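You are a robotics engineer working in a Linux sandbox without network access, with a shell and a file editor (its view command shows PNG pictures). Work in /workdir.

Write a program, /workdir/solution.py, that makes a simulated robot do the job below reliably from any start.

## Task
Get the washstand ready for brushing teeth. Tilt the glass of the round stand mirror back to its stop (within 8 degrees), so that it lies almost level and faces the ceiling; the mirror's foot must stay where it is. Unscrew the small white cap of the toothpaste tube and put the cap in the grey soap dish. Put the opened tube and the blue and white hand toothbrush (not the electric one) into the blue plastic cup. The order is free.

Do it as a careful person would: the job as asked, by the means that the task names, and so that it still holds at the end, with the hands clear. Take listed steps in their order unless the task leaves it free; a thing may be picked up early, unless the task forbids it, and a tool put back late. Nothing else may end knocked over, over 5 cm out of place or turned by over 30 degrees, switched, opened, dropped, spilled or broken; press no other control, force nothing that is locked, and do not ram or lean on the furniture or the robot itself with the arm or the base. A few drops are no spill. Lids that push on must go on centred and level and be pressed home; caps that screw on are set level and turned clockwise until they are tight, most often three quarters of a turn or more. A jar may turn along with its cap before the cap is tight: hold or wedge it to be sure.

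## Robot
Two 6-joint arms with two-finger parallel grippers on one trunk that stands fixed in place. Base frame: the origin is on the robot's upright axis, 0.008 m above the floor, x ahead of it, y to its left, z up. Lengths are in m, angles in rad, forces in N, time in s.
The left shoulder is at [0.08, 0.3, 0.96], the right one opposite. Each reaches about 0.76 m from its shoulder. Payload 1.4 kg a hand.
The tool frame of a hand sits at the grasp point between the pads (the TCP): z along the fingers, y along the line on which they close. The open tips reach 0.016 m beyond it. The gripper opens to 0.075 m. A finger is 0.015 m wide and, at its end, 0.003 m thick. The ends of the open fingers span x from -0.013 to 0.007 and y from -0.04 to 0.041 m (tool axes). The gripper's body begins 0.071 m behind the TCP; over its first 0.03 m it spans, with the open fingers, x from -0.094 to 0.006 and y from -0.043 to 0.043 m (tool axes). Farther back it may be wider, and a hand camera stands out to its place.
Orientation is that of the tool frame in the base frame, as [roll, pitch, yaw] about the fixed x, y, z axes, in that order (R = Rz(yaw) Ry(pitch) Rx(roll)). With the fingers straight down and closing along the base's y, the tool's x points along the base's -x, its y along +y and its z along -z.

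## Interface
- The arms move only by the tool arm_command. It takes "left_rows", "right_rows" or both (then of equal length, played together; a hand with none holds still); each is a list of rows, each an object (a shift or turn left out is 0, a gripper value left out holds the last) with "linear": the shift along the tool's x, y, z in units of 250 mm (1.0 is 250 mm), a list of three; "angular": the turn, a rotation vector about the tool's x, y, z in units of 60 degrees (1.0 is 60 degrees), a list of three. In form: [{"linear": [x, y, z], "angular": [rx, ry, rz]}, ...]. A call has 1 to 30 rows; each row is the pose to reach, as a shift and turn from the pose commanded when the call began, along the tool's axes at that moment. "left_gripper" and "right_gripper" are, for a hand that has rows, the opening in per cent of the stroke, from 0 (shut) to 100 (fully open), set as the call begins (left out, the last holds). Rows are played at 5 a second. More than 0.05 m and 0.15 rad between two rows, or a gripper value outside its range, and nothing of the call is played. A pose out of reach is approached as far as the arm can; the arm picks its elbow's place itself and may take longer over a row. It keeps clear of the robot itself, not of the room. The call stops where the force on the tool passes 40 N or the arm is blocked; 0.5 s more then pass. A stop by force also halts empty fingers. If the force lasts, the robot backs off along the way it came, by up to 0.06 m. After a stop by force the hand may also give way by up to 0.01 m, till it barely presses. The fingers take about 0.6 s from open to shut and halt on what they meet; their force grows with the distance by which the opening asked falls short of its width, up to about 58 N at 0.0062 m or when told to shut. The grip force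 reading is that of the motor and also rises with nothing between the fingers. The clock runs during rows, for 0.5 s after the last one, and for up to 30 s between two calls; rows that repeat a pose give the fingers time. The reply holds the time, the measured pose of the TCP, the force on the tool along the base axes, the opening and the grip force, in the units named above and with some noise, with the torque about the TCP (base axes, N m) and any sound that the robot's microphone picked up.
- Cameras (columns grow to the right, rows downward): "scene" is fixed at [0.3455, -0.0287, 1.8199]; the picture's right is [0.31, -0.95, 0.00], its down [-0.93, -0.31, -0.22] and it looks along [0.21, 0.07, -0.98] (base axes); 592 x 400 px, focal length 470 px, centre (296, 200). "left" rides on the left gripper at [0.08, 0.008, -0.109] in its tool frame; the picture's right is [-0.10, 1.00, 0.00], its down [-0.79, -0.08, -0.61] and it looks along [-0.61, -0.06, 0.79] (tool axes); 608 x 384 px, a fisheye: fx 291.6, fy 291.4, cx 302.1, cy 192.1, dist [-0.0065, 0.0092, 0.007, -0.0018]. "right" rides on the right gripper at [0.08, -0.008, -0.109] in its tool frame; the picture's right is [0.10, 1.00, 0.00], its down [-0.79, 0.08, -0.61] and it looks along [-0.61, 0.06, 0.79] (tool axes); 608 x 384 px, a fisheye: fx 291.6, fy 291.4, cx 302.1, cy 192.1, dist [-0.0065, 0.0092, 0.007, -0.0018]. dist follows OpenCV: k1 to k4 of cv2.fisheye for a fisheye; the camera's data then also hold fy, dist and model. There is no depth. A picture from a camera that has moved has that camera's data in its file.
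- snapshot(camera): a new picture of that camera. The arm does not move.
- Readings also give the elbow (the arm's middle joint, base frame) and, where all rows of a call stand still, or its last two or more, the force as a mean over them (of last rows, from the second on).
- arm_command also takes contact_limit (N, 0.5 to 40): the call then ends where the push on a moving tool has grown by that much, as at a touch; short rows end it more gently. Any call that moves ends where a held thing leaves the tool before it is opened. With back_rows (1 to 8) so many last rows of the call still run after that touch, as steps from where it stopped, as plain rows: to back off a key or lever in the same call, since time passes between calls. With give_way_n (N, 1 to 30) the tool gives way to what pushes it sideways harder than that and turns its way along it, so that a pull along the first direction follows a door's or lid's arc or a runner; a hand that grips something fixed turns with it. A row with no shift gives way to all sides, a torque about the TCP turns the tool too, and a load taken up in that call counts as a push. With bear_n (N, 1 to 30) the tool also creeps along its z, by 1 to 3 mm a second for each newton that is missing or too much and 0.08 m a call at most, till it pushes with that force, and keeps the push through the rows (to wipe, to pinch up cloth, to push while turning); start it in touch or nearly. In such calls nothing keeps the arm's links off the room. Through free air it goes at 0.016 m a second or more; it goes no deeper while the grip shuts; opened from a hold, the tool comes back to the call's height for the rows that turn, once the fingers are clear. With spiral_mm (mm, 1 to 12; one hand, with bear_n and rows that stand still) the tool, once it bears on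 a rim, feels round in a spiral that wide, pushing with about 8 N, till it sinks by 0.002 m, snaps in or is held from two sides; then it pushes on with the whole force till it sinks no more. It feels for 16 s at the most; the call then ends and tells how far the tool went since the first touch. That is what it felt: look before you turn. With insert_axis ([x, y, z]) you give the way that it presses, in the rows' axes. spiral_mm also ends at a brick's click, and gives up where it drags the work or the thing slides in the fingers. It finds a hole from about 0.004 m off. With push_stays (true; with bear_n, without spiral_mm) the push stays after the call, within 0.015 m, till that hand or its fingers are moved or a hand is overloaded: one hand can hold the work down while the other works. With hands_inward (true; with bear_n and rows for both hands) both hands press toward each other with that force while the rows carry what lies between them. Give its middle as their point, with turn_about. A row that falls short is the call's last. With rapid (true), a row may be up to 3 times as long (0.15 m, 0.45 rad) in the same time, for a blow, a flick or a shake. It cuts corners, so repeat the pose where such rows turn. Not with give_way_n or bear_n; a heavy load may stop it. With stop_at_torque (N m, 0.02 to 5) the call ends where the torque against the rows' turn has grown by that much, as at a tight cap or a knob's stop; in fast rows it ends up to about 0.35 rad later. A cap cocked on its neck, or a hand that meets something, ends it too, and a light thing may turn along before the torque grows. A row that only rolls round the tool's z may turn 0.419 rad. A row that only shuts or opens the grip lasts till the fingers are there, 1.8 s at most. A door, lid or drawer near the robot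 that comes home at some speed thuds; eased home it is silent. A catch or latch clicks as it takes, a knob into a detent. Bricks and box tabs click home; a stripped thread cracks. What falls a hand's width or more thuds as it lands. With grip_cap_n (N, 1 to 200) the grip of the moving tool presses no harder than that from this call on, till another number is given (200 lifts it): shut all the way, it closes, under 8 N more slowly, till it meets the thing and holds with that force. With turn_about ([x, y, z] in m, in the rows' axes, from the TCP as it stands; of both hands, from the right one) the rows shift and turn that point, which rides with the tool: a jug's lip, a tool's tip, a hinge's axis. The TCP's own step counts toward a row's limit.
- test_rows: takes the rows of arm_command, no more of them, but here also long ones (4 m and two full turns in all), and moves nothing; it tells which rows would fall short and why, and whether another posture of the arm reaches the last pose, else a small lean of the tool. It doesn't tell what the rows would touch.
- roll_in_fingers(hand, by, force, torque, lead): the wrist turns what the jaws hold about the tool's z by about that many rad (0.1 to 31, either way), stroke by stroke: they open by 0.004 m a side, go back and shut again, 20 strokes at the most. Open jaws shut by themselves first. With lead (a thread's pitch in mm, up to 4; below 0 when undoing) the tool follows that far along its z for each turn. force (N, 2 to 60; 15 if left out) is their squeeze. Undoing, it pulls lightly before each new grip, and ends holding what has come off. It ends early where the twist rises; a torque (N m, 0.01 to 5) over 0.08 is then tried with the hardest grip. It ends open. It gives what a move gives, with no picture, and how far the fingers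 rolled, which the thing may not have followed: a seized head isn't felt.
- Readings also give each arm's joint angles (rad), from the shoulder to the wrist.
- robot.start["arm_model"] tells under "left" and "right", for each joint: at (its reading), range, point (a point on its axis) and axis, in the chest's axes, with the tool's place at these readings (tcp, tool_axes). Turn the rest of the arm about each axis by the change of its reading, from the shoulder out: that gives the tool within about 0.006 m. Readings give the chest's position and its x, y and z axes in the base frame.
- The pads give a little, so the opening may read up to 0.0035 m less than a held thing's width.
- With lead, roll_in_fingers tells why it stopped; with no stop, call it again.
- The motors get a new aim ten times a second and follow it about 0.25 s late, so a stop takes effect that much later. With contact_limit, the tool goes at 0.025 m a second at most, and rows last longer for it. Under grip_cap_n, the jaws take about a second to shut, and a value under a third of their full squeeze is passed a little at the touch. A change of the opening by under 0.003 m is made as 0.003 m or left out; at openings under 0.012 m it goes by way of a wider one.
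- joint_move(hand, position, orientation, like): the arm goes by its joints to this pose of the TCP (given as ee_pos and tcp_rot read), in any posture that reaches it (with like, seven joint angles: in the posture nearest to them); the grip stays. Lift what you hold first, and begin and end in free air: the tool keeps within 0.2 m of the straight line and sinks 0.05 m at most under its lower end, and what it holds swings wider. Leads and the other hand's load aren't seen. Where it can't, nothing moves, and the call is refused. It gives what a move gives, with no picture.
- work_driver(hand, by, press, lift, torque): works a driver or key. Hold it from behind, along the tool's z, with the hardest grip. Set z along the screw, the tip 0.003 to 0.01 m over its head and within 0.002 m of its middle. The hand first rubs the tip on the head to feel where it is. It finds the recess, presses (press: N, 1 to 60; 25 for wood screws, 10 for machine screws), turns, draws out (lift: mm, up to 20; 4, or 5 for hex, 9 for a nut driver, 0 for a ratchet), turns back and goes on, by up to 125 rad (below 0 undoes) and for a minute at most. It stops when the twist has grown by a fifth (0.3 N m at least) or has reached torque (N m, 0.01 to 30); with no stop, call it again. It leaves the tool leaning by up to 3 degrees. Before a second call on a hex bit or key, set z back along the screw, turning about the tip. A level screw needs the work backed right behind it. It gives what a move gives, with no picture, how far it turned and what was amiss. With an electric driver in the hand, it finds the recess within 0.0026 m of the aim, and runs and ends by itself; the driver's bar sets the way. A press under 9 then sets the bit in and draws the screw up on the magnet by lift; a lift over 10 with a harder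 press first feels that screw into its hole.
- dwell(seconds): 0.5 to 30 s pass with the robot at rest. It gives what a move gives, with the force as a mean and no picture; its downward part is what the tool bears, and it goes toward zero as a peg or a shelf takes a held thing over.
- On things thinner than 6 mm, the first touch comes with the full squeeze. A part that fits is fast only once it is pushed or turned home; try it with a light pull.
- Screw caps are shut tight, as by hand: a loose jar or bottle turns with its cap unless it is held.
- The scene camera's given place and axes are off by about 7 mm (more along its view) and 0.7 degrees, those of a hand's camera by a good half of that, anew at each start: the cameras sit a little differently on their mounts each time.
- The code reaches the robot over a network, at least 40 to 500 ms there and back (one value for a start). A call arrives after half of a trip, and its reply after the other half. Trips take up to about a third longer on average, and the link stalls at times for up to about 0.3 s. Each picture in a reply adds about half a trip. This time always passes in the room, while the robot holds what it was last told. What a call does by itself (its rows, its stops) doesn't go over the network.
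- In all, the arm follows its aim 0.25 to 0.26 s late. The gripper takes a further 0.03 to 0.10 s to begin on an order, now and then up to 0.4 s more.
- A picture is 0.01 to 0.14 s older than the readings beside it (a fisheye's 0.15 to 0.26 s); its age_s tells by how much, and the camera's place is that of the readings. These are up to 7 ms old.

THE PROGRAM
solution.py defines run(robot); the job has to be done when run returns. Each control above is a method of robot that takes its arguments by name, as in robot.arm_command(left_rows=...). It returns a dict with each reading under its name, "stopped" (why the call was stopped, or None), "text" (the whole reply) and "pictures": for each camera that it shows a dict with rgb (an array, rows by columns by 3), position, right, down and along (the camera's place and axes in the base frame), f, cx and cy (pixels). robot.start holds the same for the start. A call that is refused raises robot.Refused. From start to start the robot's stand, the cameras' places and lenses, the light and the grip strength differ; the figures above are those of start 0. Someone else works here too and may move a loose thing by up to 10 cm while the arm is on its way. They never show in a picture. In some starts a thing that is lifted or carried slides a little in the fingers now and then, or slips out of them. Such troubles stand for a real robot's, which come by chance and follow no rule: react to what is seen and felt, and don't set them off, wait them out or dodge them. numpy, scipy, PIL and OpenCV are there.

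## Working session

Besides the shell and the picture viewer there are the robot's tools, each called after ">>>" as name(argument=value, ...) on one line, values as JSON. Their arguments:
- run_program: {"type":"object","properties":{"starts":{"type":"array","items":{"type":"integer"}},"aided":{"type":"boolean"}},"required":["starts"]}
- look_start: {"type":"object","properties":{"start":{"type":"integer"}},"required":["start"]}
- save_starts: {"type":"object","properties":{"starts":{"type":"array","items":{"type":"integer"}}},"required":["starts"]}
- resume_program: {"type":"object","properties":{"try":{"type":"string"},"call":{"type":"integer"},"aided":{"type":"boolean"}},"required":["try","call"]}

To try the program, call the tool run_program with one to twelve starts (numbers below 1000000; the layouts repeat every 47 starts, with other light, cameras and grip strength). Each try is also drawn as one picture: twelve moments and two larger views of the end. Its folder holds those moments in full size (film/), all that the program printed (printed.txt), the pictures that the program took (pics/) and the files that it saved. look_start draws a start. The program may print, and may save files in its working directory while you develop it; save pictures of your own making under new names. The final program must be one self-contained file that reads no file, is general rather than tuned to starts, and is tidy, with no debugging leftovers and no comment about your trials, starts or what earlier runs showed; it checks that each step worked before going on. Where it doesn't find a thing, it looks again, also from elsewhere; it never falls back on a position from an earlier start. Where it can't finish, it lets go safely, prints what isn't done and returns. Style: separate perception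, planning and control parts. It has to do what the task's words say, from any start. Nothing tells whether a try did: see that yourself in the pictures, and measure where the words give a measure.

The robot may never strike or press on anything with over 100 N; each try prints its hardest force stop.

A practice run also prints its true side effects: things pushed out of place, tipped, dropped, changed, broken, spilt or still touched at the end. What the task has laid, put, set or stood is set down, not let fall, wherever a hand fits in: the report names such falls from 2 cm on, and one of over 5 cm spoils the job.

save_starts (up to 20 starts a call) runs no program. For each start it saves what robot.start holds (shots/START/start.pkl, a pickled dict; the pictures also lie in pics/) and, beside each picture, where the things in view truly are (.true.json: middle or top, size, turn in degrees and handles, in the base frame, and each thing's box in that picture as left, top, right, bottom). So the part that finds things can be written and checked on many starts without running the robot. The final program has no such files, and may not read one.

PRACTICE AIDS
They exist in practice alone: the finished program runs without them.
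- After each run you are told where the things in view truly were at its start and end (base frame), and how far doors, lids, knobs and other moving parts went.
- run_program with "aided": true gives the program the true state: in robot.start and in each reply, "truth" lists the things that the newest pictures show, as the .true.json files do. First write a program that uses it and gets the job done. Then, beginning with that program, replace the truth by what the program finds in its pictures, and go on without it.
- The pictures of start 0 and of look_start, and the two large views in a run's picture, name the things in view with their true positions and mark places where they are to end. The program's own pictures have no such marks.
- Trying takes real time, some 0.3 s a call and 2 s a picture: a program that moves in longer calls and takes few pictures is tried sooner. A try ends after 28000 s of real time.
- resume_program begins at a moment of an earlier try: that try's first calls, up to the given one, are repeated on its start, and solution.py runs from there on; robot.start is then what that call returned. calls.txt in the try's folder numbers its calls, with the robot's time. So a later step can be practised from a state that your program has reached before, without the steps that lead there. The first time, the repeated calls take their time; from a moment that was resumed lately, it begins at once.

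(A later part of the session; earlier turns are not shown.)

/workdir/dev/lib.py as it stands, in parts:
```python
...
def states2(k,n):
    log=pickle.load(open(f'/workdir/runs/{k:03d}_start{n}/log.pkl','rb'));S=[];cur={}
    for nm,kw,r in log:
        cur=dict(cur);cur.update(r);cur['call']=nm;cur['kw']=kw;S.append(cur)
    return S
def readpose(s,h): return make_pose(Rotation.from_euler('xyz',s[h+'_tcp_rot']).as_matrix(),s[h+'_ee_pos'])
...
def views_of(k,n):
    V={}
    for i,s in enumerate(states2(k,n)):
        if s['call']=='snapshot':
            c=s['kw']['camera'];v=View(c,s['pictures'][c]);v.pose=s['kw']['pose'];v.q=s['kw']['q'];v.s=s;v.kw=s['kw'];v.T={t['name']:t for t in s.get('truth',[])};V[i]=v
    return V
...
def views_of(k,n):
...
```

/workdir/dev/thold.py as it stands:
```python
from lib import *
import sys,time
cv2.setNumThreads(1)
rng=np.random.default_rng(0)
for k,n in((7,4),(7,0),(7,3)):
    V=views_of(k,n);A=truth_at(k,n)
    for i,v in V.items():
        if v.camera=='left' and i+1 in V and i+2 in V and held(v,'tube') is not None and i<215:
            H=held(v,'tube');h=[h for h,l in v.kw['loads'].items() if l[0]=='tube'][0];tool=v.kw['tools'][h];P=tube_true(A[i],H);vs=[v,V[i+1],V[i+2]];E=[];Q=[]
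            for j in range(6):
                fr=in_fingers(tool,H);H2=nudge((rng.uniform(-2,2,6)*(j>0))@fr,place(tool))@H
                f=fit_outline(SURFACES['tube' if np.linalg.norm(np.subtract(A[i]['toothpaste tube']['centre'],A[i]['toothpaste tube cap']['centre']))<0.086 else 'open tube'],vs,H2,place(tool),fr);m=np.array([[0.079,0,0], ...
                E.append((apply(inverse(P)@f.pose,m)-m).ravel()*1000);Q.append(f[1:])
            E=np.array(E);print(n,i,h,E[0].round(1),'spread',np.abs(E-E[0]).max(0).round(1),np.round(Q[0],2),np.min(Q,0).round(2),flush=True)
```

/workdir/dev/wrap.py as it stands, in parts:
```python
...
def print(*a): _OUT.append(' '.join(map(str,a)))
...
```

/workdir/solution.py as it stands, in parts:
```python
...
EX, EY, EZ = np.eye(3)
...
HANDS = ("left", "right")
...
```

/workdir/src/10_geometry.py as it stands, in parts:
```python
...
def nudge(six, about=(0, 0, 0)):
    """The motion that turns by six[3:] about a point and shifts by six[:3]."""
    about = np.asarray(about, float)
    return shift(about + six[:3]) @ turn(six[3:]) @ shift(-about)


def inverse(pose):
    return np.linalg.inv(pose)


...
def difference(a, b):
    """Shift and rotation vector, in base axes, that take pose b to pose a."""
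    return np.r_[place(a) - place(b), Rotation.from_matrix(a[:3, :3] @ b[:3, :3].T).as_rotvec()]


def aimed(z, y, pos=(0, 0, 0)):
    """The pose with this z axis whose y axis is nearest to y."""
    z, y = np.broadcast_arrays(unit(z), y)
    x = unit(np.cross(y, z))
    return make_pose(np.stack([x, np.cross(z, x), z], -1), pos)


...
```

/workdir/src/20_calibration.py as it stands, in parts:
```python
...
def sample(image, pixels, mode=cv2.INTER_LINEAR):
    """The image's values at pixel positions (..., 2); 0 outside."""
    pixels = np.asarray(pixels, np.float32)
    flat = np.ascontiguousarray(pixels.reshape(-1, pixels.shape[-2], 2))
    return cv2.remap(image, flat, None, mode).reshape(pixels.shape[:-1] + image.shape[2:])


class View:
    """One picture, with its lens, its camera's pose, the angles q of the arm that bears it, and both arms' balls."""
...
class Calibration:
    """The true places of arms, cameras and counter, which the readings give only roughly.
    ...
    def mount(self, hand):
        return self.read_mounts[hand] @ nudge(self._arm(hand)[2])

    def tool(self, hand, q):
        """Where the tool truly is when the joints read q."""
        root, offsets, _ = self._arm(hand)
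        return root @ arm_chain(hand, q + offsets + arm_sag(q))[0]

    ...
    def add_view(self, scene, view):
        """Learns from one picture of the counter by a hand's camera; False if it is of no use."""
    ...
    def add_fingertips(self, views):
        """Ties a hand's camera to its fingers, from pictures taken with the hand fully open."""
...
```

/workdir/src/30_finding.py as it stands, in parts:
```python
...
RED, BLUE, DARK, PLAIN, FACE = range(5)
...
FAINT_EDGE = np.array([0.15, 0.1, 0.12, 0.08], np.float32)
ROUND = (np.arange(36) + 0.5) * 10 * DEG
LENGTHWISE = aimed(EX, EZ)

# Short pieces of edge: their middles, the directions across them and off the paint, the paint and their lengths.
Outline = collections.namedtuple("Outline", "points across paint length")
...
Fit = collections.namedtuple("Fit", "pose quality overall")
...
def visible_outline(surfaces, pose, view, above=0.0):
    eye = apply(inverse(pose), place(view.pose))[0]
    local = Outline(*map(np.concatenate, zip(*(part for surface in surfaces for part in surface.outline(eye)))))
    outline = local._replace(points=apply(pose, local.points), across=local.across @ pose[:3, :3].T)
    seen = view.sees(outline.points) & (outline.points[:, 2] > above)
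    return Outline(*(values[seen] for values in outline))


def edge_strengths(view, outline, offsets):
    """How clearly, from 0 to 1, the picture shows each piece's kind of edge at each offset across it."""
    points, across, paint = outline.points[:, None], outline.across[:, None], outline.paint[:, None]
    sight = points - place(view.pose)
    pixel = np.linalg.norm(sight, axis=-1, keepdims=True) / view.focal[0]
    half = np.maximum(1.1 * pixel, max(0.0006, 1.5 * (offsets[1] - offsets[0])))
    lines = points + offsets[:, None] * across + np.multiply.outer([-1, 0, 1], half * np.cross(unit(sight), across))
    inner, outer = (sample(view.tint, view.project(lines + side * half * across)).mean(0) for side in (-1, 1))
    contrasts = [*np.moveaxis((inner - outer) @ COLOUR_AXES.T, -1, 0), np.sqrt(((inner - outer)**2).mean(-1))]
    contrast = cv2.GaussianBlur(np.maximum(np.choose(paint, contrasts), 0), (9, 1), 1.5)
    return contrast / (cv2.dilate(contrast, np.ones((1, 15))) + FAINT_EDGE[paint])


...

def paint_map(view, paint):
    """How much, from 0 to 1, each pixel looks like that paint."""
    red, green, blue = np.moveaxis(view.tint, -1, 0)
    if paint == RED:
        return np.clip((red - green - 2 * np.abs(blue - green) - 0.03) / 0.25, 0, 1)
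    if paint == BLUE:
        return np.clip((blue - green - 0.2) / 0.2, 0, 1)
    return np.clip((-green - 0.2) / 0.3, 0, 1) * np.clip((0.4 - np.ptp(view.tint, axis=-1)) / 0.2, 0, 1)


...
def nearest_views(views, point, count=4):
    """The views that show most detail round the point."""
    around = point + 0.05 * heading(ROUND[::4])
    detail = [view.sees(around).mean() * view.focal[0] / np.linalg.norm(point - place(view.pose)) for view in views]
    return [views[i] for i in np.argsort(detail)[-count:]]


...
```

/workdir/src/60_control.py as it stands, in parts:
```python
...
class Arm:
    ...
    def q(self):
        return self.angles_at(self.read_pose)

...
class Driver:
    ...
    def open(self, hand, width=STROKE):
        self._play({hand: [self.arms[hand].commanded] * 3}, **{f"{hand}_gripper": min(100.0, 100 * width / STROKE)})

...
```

View /workdir/pics/z.png

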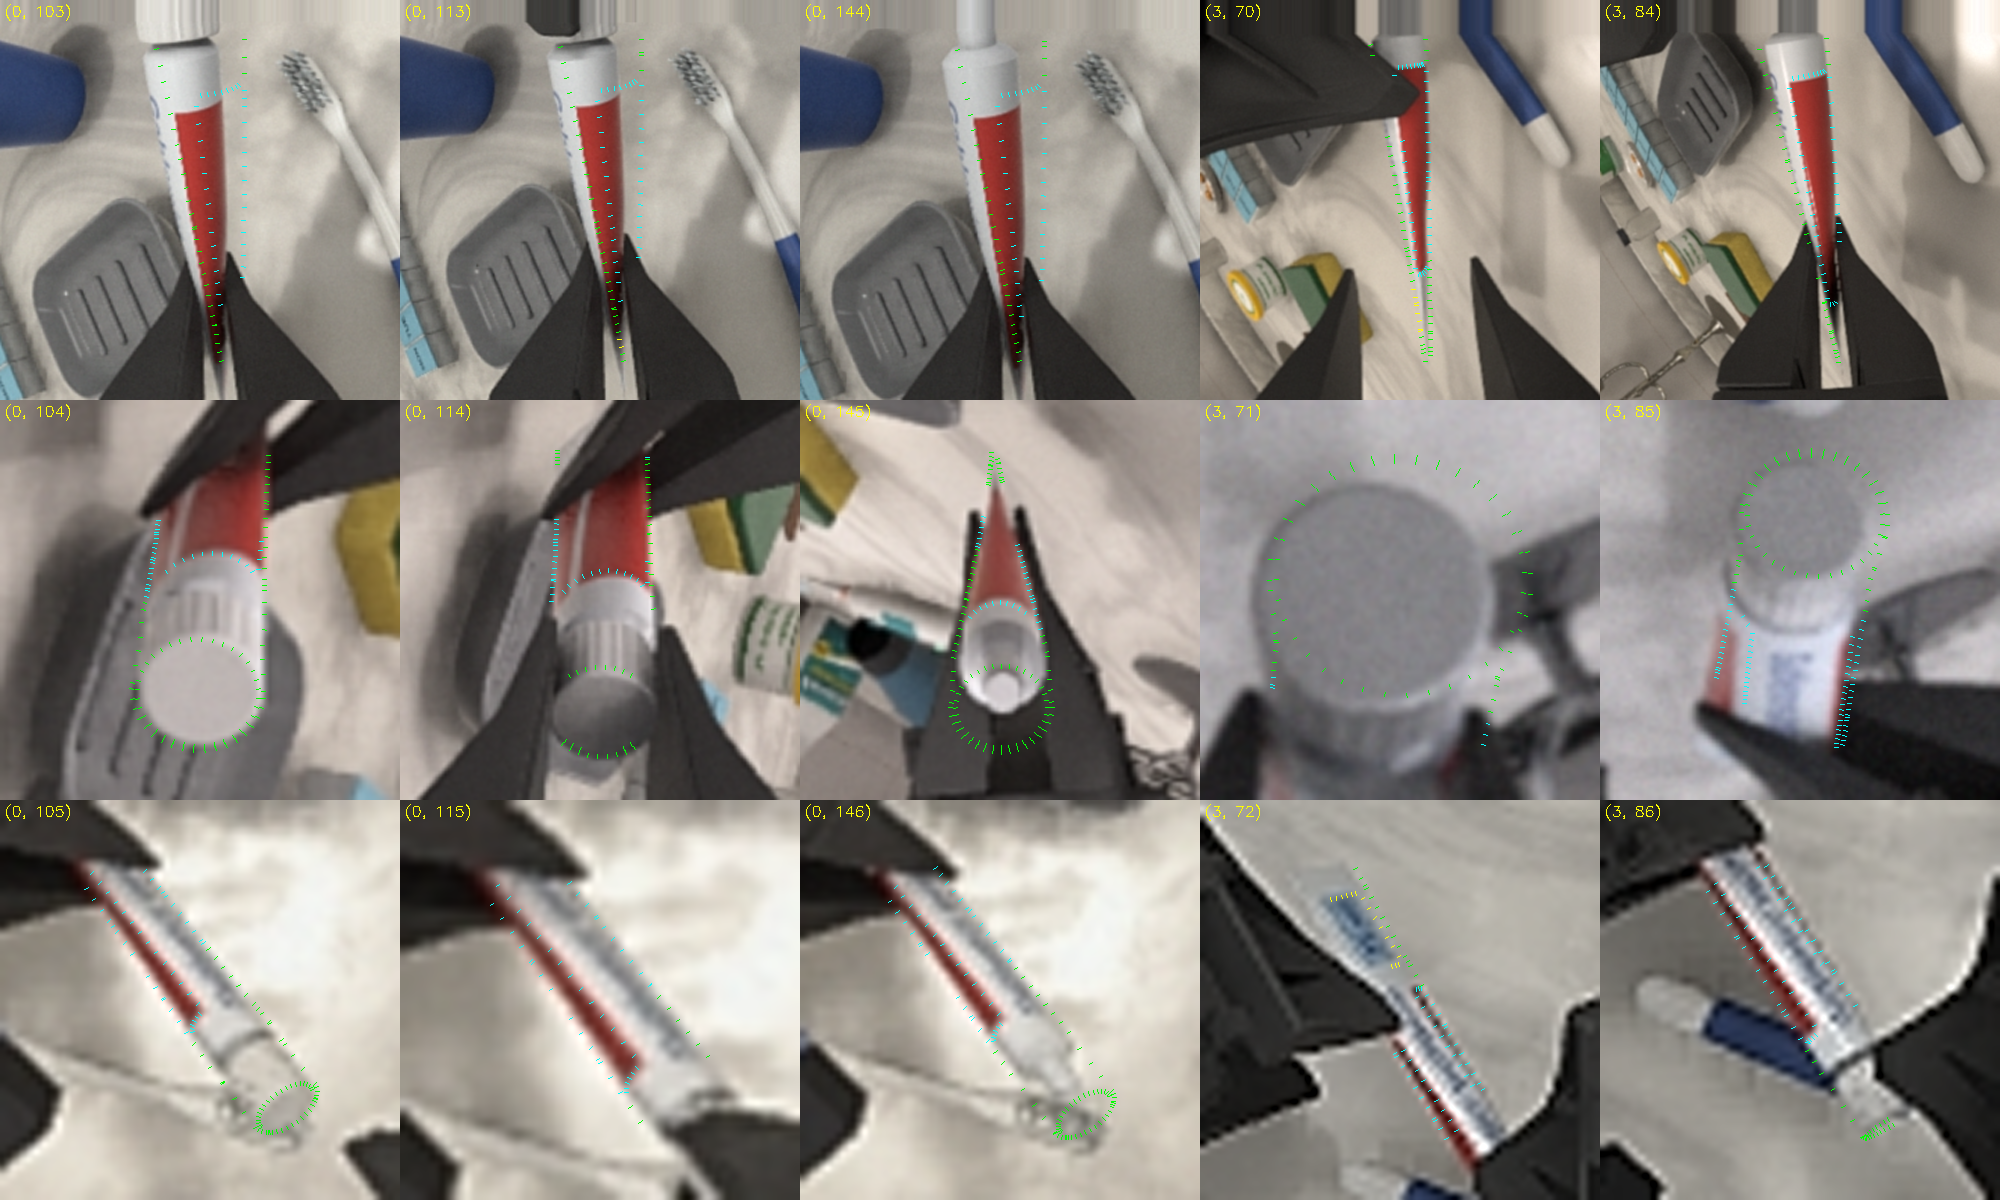

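```bash
cd /workdir/dev; cat > tlocal.py <<'EOF'
from lib import *
import sys,time
cv2.setNumThreads(1)
for n in map(int,sys.argv[1:]):
    V=views_of(7,n);s=states2(7,n)[0];cal=Calibration({h:readpose(s,h) for h in HANDS},{c:View(c,p) for c,p in s['pictures'].items()});sc=V[3]
    vs=[v for i,v in V.items() if 3<i<28]
    for v in vs: cal.add_view(sc,v)
    for h in HANDS:cal.add_fingertips([v for v in vs if v.camera==h])
    seen=[]
    for i,v in V.items():
        if i<28 or v.camera=='scene' or any(h==v.camera and np.abs(q-v.q).max()<0.25 for h,q in seen): continue
        seen.append((v.camera,v.q));h=v.camera
        T0=cal.tool(h,v.q);M=cal.mount(h);t=time.time();ok=cal.add_view(sc,v)
        if ok: print(n,i,h[0],v.q.round(1),len(cal.matches[-1][1]),(difference(v.pose@inverse(M),T0)*1000).round(0),'after',(difference(v.pose@inverse(cal.mount(h)),cal.tool(h,v.q))*1000).round(0),'%.4f'%cal.counter)
        else: print(n,i,h[0],v.q.round(1),'no')
EOF
export OMP_NUM_THREADS=1 OPENBLAS_NUM_THREADS=1; (python3 tlocal.py 3 > /tmp/a.txt 2>&1 &); time python3 tlocal.py 0; cat /tmp/a.txt; grep "hold err" ../runs/007_start[03]/out.txt
```

```text
0 32 l [-0.   0.2  1.8  0.2  1.5 -0.1] 229 [-1.  0.  0.  0. -1. -1.] after [-1. -0.  0.  0. -1. -1.] 0.7715
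0 37 l [-0.   0.5  1.4  0.3  1.5 -0.1] 212 [-2. -0. -0.  0. -2. -1.] after [-1. -0. -0.  0. -2. -1.] 0.7713
0 39 l [ 0.5 -0.3  1.7  0.8  2.   0.3] 359 [-2.  1.  2.  4.  1.  2.] after [-2.  1.  2.  3.  0.  2.] 0.7716
0 43 r [ 0.4  0.9  1.2  0.4  1.1 -0.9] 73 [ 2. -2. -1.  7.  1. 16.] after [ 2. -2. -1.  7.  1. 16.] 0.7717
0 76 l [-0.4  0.6  1.8 -0.3  1.9 -1.2] 115 [-1. -2.  1.  5.  2.  6.] after [-1. -2.  1.  5.  2.  7.] 0.7717
0 77 r [ 0.3  0.5  1.9 -0.2  1.1  0.2] 58 [ -2.   0.  -2.  -6. -13. -14.] after [ -2.   1.  -2.  -6. -13. -14.] 0.7718
0 103 l [-0.5  0.9  1.3  0.2  2.  -1.7] 101 [-5. -1.  0.  1.  4. -2.] after [-3. -0.  1.  1.  3. -1.] 0.7714
0 104 r [ 0.1  0.3  2.3 -0.4  0.9  1.3] 100 [ 0. -0. -0.  1.  2. -0.] after [ 0. -0. -0.  1.  2. -0.] 0.7714
0 117 r [ 0.3  0.3  2.3 -0.5  1.1 -0.7] 33 [ -1.  -1.   4. -35. -15.  -5.] after [ -1.  -1.   4. -35. -15.  -4.] 0.7716
0 154 r [ 0.3  1.   1.   0.2  1.4 -0.2] 35 [  3.  -2.  -2.   9. -11.  18.] after [  3.  -2.  -2.  10. -11.  18.] 0.7717
0 171 l [-0.9  0.9  1.5 -0.6  0.8 -0.7] no
0 172 r [-0.1  0.9  1.2  1.2  0.8  1.7] 143 [-1.  0.  0.  2. -3.  1.] after [-1.  0.  0.  1. -2.  0.] 0.7716
0 196 r [ 0.   0.8  1.4 -0.7  0.7 -0. ] no
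0 205 r [-0.   1.   1.6 -1.   0.6 -0. ] no
0 214 r [-0.6 -0.4  1.8  0.7  1.1 -0.4] 454 [ 1. -1. -0.  1. -0. -1.] after [ 1. -1. -0.  1. -0. -1.] 0.7716
0 224 r [0.3 0.9 1.3 0.8 1.1 1.8] 177 [-1.  0. -0.  0.  3.  1.] after [-1.  0. -0.  0.  2.  0.] 0.7715
0 254 r [ 0.   0.4  1.7 -0.1  1.2 -0.2] 134 [ 0.  2.  1. -0.  3. -3.] after [ 0.  2.  1. -1.  3. -3.] 0.7715
0 263 r [ 0.   0.6  1.9 -0.6  1.2 -0.2] no
3 32 l [ 0.   0.4  1.6  0.4  1.6 -0. ] 217 [-1.  1.  0. -0. -2. -1.] after [-1.  0.  0. -0. -2. -1.] 0.7842
3 37 l [ 0.   0.7  1.1  0.6  1.6 -0. ] 176 [-1. -0.  2.  1. -1. -0.] after [-1. -0.  1.  1. -1.  0.] 0.7838
3 39 l [ 0.5 -0.2  1.6  0.9  2.   0.3] 336 [-2. -0.  1.  3.  1.  2.] after [-2. -0.  1.  3.  1.  2.] 0.7839
3 43 r [ 0.4  0.9  1.2  0.2  1.1 -0.9] 56 [-1. -2. -0. -5.  4.  2.] after [-1. -2.  1. -4.  2.  1.] 0.7836
3 70 l [-0.3  0.6  1.7  0.2  1.8 -1.3] 204 [ 0.  1. -0.  1.  0.  0.] after [ 0.  1. -0.  1.  0.  0.] 0.7836
3 71 r [ 0.4  0.9  1.3  0.2  0.8 -0.1] 32 [ -2.  -7.   5. -34.  21. -19.] after [ -2.  -6.   6. -33.  20. -20.] 0.7835
3 101 l [-0.3  0.9  1.4  0.2  2.  -1.7] 96 [ 1.  0. -0. -1. -2.  3.] after [ 1.  0. -0. -1. -1.  2.] 0.7836
3 102 r [ 0.1  0.5  2.  -0.5  0.7  0.7] 143 [ 2. -1. -0.  2. -4. -0.] after [ 1. -1.  0.  2. -4. -0.] 0.7835
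3 116 r [ 0.3  0.5  2.1 -0.6  0.9 -1.3] no
../runs/007_start0/out.txt:   hold err [-0.8  3.3  1.1 -0.1 12.6 11.8]
../runs/007_start0/out.txt:   hold err [ 2.9 -0.2 -5.3 -0.   1.6  8.2]
../runs/007_start3/out.txt:   hold err [ 0.   0.7 -0.9 -0.1 11.  23.3]
../runs/007_start3/out.txt:   hold err [  1.    1.3  -4.5  -0.1 -22.3 -11.7]
real	0m30.066s
user	0m28.520s
sys	0m1.107s
```

```bash
cd /workdir; python3 - <<'EOF'
p='src/30_finding.py';s=open(p).read()
a=s.index('    contrast = cv2.GaussianBlur(np.maximum');b=s.index('def paint_map')
s=s[:a]+'''    contrast = cv2.GaussianBlur(np.maximum(np.choose(paint, contrasts), 0), (7, 1), 1.0)
    return cv2.GaussianBlur(contrast / (cv2.dilate(contrast, np.ones((1, 15))) + FAINT_EDGE[paint]), (7, 1), 1.2)


def climb(profiles, follow, centre, starts):
    """The likeliest amounts that are reached from any of the starts, and the profiles' values there.

    Each amount is normally distributed; profile k is read follow[k] @ (amounts - centre) from its middle.
    """
    def read(table, trials):
        at = (trials - centre) @ follow.T + table.shape[1] // 2
        return sample(table, np.stack(np.broadcast_arrays(at, np.arange(len(table))), -1))

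    slopes = np.gradient(profiles, axis=1)
    bends = np.maximum(-np.diff(profiles, 2, axis=1).min(1), 0)
    give = inverse(0.6 * follow.T @ (bends[:, None] * follow) + np.eye(len(centre)))
    for kept in (200, 60, 12, 1):
        for _ in range(6):
            starts = starts + (read(slopes, starts) @ follow - starts) @ give
        starts = starts[np.argsort(0.5 * (starts**2).sum(1) - read(profiles, starts).sum(1))[:kept]]
    return starts[0], read(profiles, starts)[0]


def fit_outline(surfaces, views, pose, pivot, freedom, above=0.0):
    """Moves a thing from the pose to where its outline above that height best matches the pictures.

    Each row of freedom is a likely motion about the pivot, as nudge takes it. Each camera may
    still be a little off its place; the pose is given as the first view's camera sees it.
    """
    motions = {}
    for i, (camera, doubt) in enumerate(CAMERA_DOUBTS.items()):
        motions[camera] = np.vstack([freedom, doubt * np.eye(9, 3, -3 * i) @ np.eye(3, 6)])
    rng, amounts = np.random.default_rng(0), np.zeros(len(freedom) + 9)
    for spread, step, count in ((1.4, 0.0012, 500), (0.6, 0.0006, 200), (0.15, 0.0003, 40)):
        outlines = {view: visible_outline(surfaces, nudge(amounts @ motions[view.camera], pivot) @ pose, view, above)
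                    for view in views}
        outlines = {view: outline for view, outline in outlines.items() if len(outline.points)}
        if not outlines:
            return Fit(pose, 0.0, 0.0)
        whole = Outline(*map(np.concatenate, zip(*outlines.values())))
        follow = np.vstack([np.c_[outline.across, np.cross(outline.points - pivot, outline.across)] @ motions[view.camera].T
                            for view, outline in outlines.items()])
        strengths = np.vstack([edge_strengths(view, outline, step * np.arange(-35, 36)) for view, outline in outlines.items()])
        worth = np.where(whole.paint == PLAIN, 250, 400)
        starts = amounts + spread * np.linspace(0, 1, count)[:, None]**0.3 * rng.normal(size=(count, len(amounts)))
        amounts, values = climb((strengths * (worth * whole.length)[:, None]).astype(np.float32), follow / step, amounts, starts)
    matched, telling = values / worth, whole.paint == min(surface.paint.min() for surface in surfaces)
    return Fit(nudge(amounts @ motions[views[0].camera], pivot) @ pose,
               matched[telling].sum() / max(0.1, whole.length[telling].sum()), matched.sum() / max(0.1, whole.length.sum()))


'''+s[b:]
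s=s.replace("LENGTHWISE = aimed(EX, EZ)\n",'''LENGTHWISE = aimed(EX, EZ)
CAMERA_DOUBTS = {"scene": 0.001, "left": 0.002, "right": 0.002}
''')
s=s.replace("np.argsort(detail)[-count:]]","np.argsort(detail)[::-1][:count]]")
open(p,'w').write(s)
EOF
cd dev; sed -i "s/vs=\[v,V\[i+1\],V\[i+2\]\]/vs=[v,V[i+1],V[i+2]] if h=='right' else [V[i+1],v,V[i+2]]/" thold.py
export OMP_NUM_THREADS=1 OPENBLAS_NUM_THREADS=1; (python3 tfind2.py > /tmp/a.txt 2>&1 &); time python3 thold.py; sleep 30; cut -c1-85 /tmp/a.txt
```

```text
4 79 right [ 0.1  0.2 -0.5  0.1  0.9 -0.7] spread [0.2 0.5 0.3 0.2 1.7 0.2] [0.5  0.48] [0.48 0.48]
4 92 left [0.5 0.5 0.7 0.5 0.4 1.1] spread [1.1 0.1 1.6 1.1 0.1 1.4] [0.46 0.48] [0.46 0.47]
4 103 left [-1.2 -0.1  0.9 -1.2  0.2  0.6] spread [0.6 1.2 1.  0.6 0.2 0.4] [0.43 0.5 ] [0.43 0.5 ]
4 112 left [-1.3 -1.1  0.5 -1.3  0.8  1.6] spread [1.1 0.8 0.7 1.1 0.5 1.3] [0.45 0.5 ] [0.44 0.49]
4 150 left [ 2.  -2.8  0.8  2.  -1.7  0.4] spread [6.1 4.7 2.  6.1 1.8 0.2] [0.41 0.48] [0.33 0.44]
4 187 left [-0.5  0.3 -0.1 -0.5 -0.4  0.2] spread [0.4 0.1 0.7 0.4 0.1 1.2] [0.5  0.51] [0.49 0.51]
4 202 right [ 0.  -0.3  0.6  0.  -0.3  0.1] spread [0.3 1.6 0.1 0.3 2.4 1.8] [0.48 0.47] [0.47 0.46]
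4 209 right [0.7 0.  2.5 0.7 0.6 2.7] spread [0.6 1.2 0.6 0.6 1.  0.9] [0.52 0.52] [0.5  0.52]
0 76 right [-0.  -1.8  0.3 -0.  -2.4 -0.4] spread [0.3 1.  0.3 0.3 0.9 0.1] [0.46 0.51] [0.45 0.49]
0 92 left [-0.3 -0.  -0.3 -0.3 -0.3 -0.7] spread [1.  0.2 0.9 1.  0.1 0.7] [0.38 0.43] [0.37 0.41]
0 103 left [-1.7  0.8  1.  -1.7 -0.2  0.7] spread [3.5 3.6 1.5 3.5 1.2 1.3] [0.48 0.51] [0.43 0.44]
0 113 left [-1.9  0.5  1.  -1.9  1.4  2.3] spread [2.7 0.3 0.8 2.7 1.5 1.3] [0.53 0.54] [0.46 0.51]
0 144 left [-0.8  0.6 -0.4 -0.8 -2.1  0.1] spread [3.5 2.1 0.7 3.6 1.7 0.3] [0.49 0.5 ] [0.41 0.48]
0 171 left [ 1.   0.5 -0.1  1.  -0.8  0.7] spread [0.2 0.1 0.7 0.2 0.4 0.9] [0.51 0.5 ] [0.49 0.48]
0 183 right [ 1.5  0.3  1.2  1.4 -0.1 -1.1] spread [1.  1.2 0.3 1.  2.  0.9] [0.4 0.4] [0.39 0.39]
0 195 right [ 1.9 -0.3  3.3  1.9 -0.6  3. ] spread [1.5 0.9 0.2 1.5 0.6 0.3] [0.51 0.54] [0.49 0.5 ]
0 204 right [3.9 0.4 3.  3.9 0.1 3.1] spread [4.2 1.4 3.1 4.2 1.2 0.8] [0.1  0.26] [0.09 0.22]
3 70 right [ 0.1 -0.6  0.1  0.1 -0.7  0.2] spread [0.2 3.4 0.3 0.2 2.  0.1] [0.42 0.44] [0.4  0.42]
3 84 left [-3.   0.9  2.3 -3.   2.   1.4] spread [1.1 2.8 2.2 1.1 0.4 0.8] [0.44 0.42] [0.4  0.39]
3 101 left [-2.7 -0.   0.2 -2.7  0.1  0.1] spread [0.5 0.9 0.5 0.5 0.1 0.3] [0.5  0.54] [0.49 0.53]
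3 112 left [-3.8 -0.7 -0.7 -3.9  0.9  1.2] spread [0.6 0.3 0.3 0.6 0.6 0.7] [0.53 0.56] [0.5  0.53]
4 tube 42/49 (-0.9  0.9 -0.8  0.5) | bad 25/42 (-0.7  0.8 -1.3 -11.6) 1.7s
4 brush 73/63 ( 1.1 -1.5  0.3 -0.8) | bad 64/47 (-196.6 -1.2  0.6  0.7) 1.3s
4 cup 72/72 ( 0.8 -0.1 -0.5  0.0) | bad 55/55 (10.8 -7.1 -6.7  0.0) 0.9s
4 dish 49/49 (-0.5  0.5  0.5 -0.7) | bad 32/32 (345.9 556.8 -0.6 12.2) 1.3s
4 mirror 45/45 ( 0.7  1.3  0.0 -0.9) | bad 38/38 (456.7 -154.2  4.1  5.3) 1.7s
(4, 48) tube 43/46 ( 2.1 -0.6  1.0  0.5) | bad 26/38 ( 2.6 -0.8  1.2 -11.6) 0.6s
(4, 61) tube 18/46 ( 1.0  0.0  0.5  0.5) | bad  0/54 (-551.2 335.6 32.9 11.2) 0.5s
0 tube 41/47 (-0.1 -0.2 -0.8 -0.2) | bad 26/41 ( 0.1 -0.4 -0.8 11.5) 1.5s
0 brush 70/57 ( 0.9 -1.8  0.6 -0.3) | bad 62/44 (-196.9 -2.7  0.2  1.2) 1.3s
0 cup 71/71 ( 0.2 -0.5 -1.6  0.0) | bad 13/13 (63.7 -17.6 -3.5  0.0) 0.8s
0 dish 58/58 (-3.0 -0.5  1.1  0.4) | bad 34/34 (403.3 216.1 -1.2 -76.9) 1.3s
0 mirror 53/53 ( 1.3  0.9 -1.0  0.9) | bad 37/37 (457.7 -148.3  6.1 24.7) 1.7s
(0, 55) tube -- | bad  0/47 (596.0 285.3 -40.8 31.4) 0.7s
(0, 59) tube -- | bad  3/58 (-559.8 340.5 36.1 -28.9) 0.5s
3 tube 38/45 (-1.9  1.0 -1.8  0.6) | bad 24/39 (-1.3  1.3 -2.7 -11.6) 1.5s
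3 brush 67/57 ( 1.1 -0.1  0.0  0.1) | bad 62/44 (-196.8 -2.6 -0.1  1.5) 1.3s
3 cup 67/67 ( 4.5  0.6 -2.9  0.0) | bad 13/13 (63.2 -14.5 -4.1  0.0) 0.9s
3 dish 59/59 (-0.3  3.0 -0.8  0.9) | bad 35/35 (401.3 218.0  0.3 -72.0) 1.3s
3 mirror 53/53 ( 0.9  1.8 -2.0  1.0) | bad 35/35 (465.3 -144.8  0.7 -19.5) 1.6s
(3, 55) tube  1/47 (-5.7  2.4 -2.2  0.2) | bad  0/56 (-569.4 343.2 36.5 11.1) 0.5s
(3, 59) tube -- | bad  0/61 (-557.5 330.2 37.2 -21.1) 0.5s
1 tube 43/48 ( 0.8 -0.5  2.1  0.3) | bad 26/41 ( 1.0 -0.8  2.1 -11.6) 1.5s
1 brush 72/61 ( 1.0 -0.8  2.0 -0.1) | bad 63/47 (-196.7 -2.4  2.2  1.2) 1.3s
1 cup 73/73 (-1.4  0.7  1.0  0.0) | bad 23/23 (18.8 -12.5  5.0  0.0) 0.8s
1 dish 54/54 (-1.7 -0.1  1.9 -0.2) | bad 36/36 (400.6 205.5 -2.7 73.3) 1.3s
1 mirror 51/51 ( 0.6 -1.5 -0.3  0.5) | bad 37/37 (457.2 -153.1  5.5 28.8) 1.6s
(1, 61) tube 43/47 ( 1.2 -0.3  2.4  0.2) | bad 27/40 ( 1.6 -0.6  2.8 -11.6) 0.4s
(1, 75) tube 25/43 (-0.4 -1.0  1.5  0.2) | bad 16/36 (-0.2 -1.1  1.5 -11.6) 0.4s
real	0m8.956s
user	0m8.392s
sys	0m0.405s
```

```bash
cd /workdir; python3 - <<'EOF'
p='src/30_finding.py';s=open(p).read()
s=s.replace('''        for _ in range(6):
            starts = starts + (read(slopes, starts) @ follow - starts) @ give
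''','''        pace = 0
        for _ in range(12):
            pace = 0.7 * pace + (read(slopes, starts) @ follow - starts) @ give
            starts = starts + pace
''').replace("((1.4, 0.0012, 500), (0.6, 0.0006, 200), (0.15, 0.0003, 40))","((1.4, 0.0012, 300), (0.6, 0.0006, 150), (0.25, 0.0003, 60))").replace("(200, 60, 12, 1)","(60, 12, 1)")
open(p,'w').write(s)
EOF
cd dev; export OMP_NUM_THREADS=1 OPENBLAS_NUM_THREADS=1; for r in 0.009 0.0086; do sed -i "s/CAP_SEAT, CAP_LENGTH, CAP_RADIUS = .*/CAP_SEAT, CAP_LENGTH, CAP_RADIUS = 0.149, 0.017, $r/" ../src/15_things.py; time python3 thold.py; done
```

```text
4 79 right [ 0.1  0.2 -0.5  0.1  0.8 -0.7] spread [0.2 0.6 0.3 0.2 1.6 0.2] [0.5  0.48] [0.48 0.48]
4 92 left [0.5 0.5 0.7 0.5 0.4 1.1] spread [1.1 0.1 1.6 1.1 0.1 1.4] [0.46 0.48] [0.46 0.47]
4 103 left [-1.2 -0.1  0.9 -1.2  0.2  0.6] spread [0.6 1.2 1.  0.6 0.2 0.4] [0.43 0.5 ] [0.43 0.5 ]
4 112 left [-1.3 -1.1  0.5 -1.3  0.8  1.6] spread [1.  0.8 0.7 1.1 0.5 1.2] [0.45 0.5 ] [0.44 0.49]
4 150 left [ 2.  -2.8  0.8  2.  -1.7  0.4] spread [5.7 4.7 2.  5.7 1.5 0.2] [0.41 0.48] [0.32 0.44]
4 187 left [-0.5  0.3 -0.1 -0.5 -0.4  0.2] spread [0.4 0.1 0.7 0.4 0.1 1.2] [0.5  0.51] [0.49 0.51]
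4 202 right [ 0.1 -0.3  0.6  0.  -0.3  0.1] spread [0.3 1.7 0.1 0.3 2.4 1.8] [0.48 0.47] [0.47 0.46]
4 209 right [0.8 0.1 2.5 0.8 0.5 2.4] spread [0.6 1.1 0.6 0.6 1.1 1. ] [0.52 0.53] [0.5  0.52]
0 76 right [-0.  -1.8  0.3 -0.  -2.4 -0.4] spread [0.3 1.  0.3 0.3 0.9 0.1] [0.46 0.51] [0.45 0.49]
0 92 left [-0.3 -0.  -0.3 -0.3 -0.3 -0.7] spread [3.7 0.4 1.1 3.7 0.2 1.4] [0.38 0.43] [0.34 0.38]
0 103 left [-1.8  0.8  1.  -1.8 -0.1  0.7] spread [3.6 3.3 1.9 3.6 1.3 1.3] [0.48 0.51] [0.43 0.44]
0 113 left [-1.9  0.5  1.  -1.9  1.4  2.3] spread [2.7 0.3 0.8 2.7 1.5 1.3] [0.53 0.54] [0.46 0.51]
0 144 left [-0.8  0.6 -0.4 -0.8 -2.1  0.1] spread [3.5 2.1 0.7 3.5 1.7 0.3] [0.49 0.5 ] [0.41 0.48]
0 171 left [ 1.   0.5 -0.1  1.  -0.8  0.7] spread [0.2 0.1 0.7 0.2 0.3 0.9] [0.51 0.5 ] [0.49 0.48]
0 183 right [ 1.5  0.3  1.2  1.4 -0.1 -1.1] spread [1.  1.2 0.3 1.  2.  0.9] [0.4 0.4] [0.39 0.39]
0 195 right [ 1.9 -0.3  3.3  1.9 -0.6  3. ] spread [0.3 1.1 0.3 0.3 0.8 0.3] [0.51 0.54] [0.51 0.53]
0 204 right [ 2.5 -0.1  2.8  2.5 -0.   2.9] spread [6.5 1.5 3.4 6.5 1.2 0.8] [0.1  0.24] [0.09 0.22]
3 70 right [ 0.1 -0.6  0.1  0.1 -0.7  0.2] spread [0.2 3.4 0.3 0.2 2.  0.1] [0.41 0.44] [0.4  0.42]
3 84 left [-3.   0.9  2.3 -3.   2.   1.4] spread [1.3 2.8 2.1 1.1 0.4 0.8] [0.44 0.42] [0.4  0.39]
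3 101 left [-2.7 -0.   0.2 -2.7  0.1  0.1] spread [0.5 0.8 0.5 0.5 0.1 0.3] [0.5  0.54] [0.49 0.53]
3 112 left [-3.8 -0.7 -0.7 -3.8  1.   1.2] spread [0.6 0.3 0.4 0.6 0.6 0.7] [0.53 0.56] [0.5  0.53]
4 79 right [ 0.1  0.1 -0.5  0.1  0.9 -0.6] spread [0.2 0.5 0.3 0.2 1.7 0.1] [0.5  0.48] [0.48 0.48]
4 92 left [1.1 0.4 1.1 1.1 0.4 1.5] spread [1.1 0.1 1.6 1.1 0.1 1.4] [0.47 0.48] [0.46 0.48]
4 103 left [-0.2 -0.5  0.7 -0.2  0.1  0.4] spread [0.6 1.  0.9 0.6 0.2 0.5] [0.43 0.5 ] [0.43 0.5 ]
4 112 left [-0.6 -1.1  0.3 -0.6  0.5  1.4] spread [1.  0.6 0.6 1.1 0.3 1.2] [0.45 0.5 ] [0.44 0.49]
4 150 left [ 2.  -2.8  0.8  2.  -1.7  0.4] spread [5.7 4.7 2.  5.7 1.5 0.2] [0.41 0.48] [0.32 0.44]
4 187 left [-0.5  0.3 -0.1 -0.5 -0.4  0.2] spread [0.4 0.1 0.7 0.4 0.1 1.2] [0.5  0.51] [0.49 0.51]
4 202 right [ 0.1 -0.3  0.6  0.  -0.3  0.1] spread [0.3 1.7 0.1 0.3 2.4 1.8] [0.48 0.47] [0.47 0.46]
4 209 right [0.8 0.1 2.5 0.8 0.5 2.4] spread [0.6 1.1 0.6 0.6 1.1 1. ] [0.52 0.53] [0.5  0.52]
0 76 right [ 0.1 -2.1  0.2  0.1 -2.7 -0.3] spread [0.2 1.  0.3 0.2 0.9 0.1] [0.46 0.51] [0.45 0.49]
0 92 left [-0.4 -0.1  0.  -0.4 -0.7 -0.3] spread [1.  0.2 1.  1.  0.1 0.7] [0.39 0.44] [0.38 0.43]
0 103 left [ 2.1 -0.3 -0.2  2.1 -1.2 -0.5] spread [4.2 3.3 2.5 4.2 1.2 1.5] [0.46 0.51] [0.43 0.44]
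0 113 left [-1.4  0.4  0.7 -1.4  1.3  2.1] spread [2.8 1.  1.2 2.8 1.4 1.4] [0.53 0.54] [0.46 0.51]
0 144 left [-0.8  0.6 -0.4 -0.8 -2.1  0.1] spread [3.5 2.1 0.7 3.5 1.7 0.3] [0.49 0.5 ] [0.41 0.48]
0 171 left [ 1.   0.5 -0.1  1.  -0.8  0.7] spread [0.2 0.1 0.7 0.2 0.3 0.9] [0.51 0.5 ] [0.49 0.48]
0 183 right [ 1.5  0.3  1.2  1.4 -0.1 -1.1] spread [1.  1.2 0.3 1.  2.  0.9] [0.4 0.4] [0.39 0.39]
0 195 right [ 1.9 -0.3  3.3  1.9 -0.6  3. ] spread [0.3 1.1 0.3 0.3 0.8 0.3] [0.51 0.54] [0.51 0.53]
0 204 right [ 2.5 -0.1  2.8  2.5 -0.   2.9] spread [6.5 1.5 3.4 6.5 1.2 0.8] [0.1  0.24] [0.09 0.22]
3 70 right [ 0.2 -0.7  0.1  0.2 -0.9  0.2] spread [0.2 3.7 0.3 0.2 2.  0.1] [0.42 0.44] [0.4  0.43]
3 84 left [-2.6  1.   2.2 -2.6  1.7  1.4] spread [1.1 2.5 1.9 1.  0.3 0.7] [0.44 0.43] [0.41 0.4 ]
3 101 left [-1.9 -0.1  0.  -1.9 -0.1 -0. ] spread [0.5 0.8 0.4 0.5 0.1 0.3] [0.5  0.54] [0.49 0.53]
3 112 left [-3.2 -0.7 -0.9 -3.3  0.7  1. ] spread [0.5 0.3 0.4 0.6 0.4 0.6] [0.53 0.57] [0.5  0.54]
real	0m8.285s
user	0m7.942s
sys	0m0.304s

real	0m8.157s
user	0m7.884s
sys	0m0.268s
```

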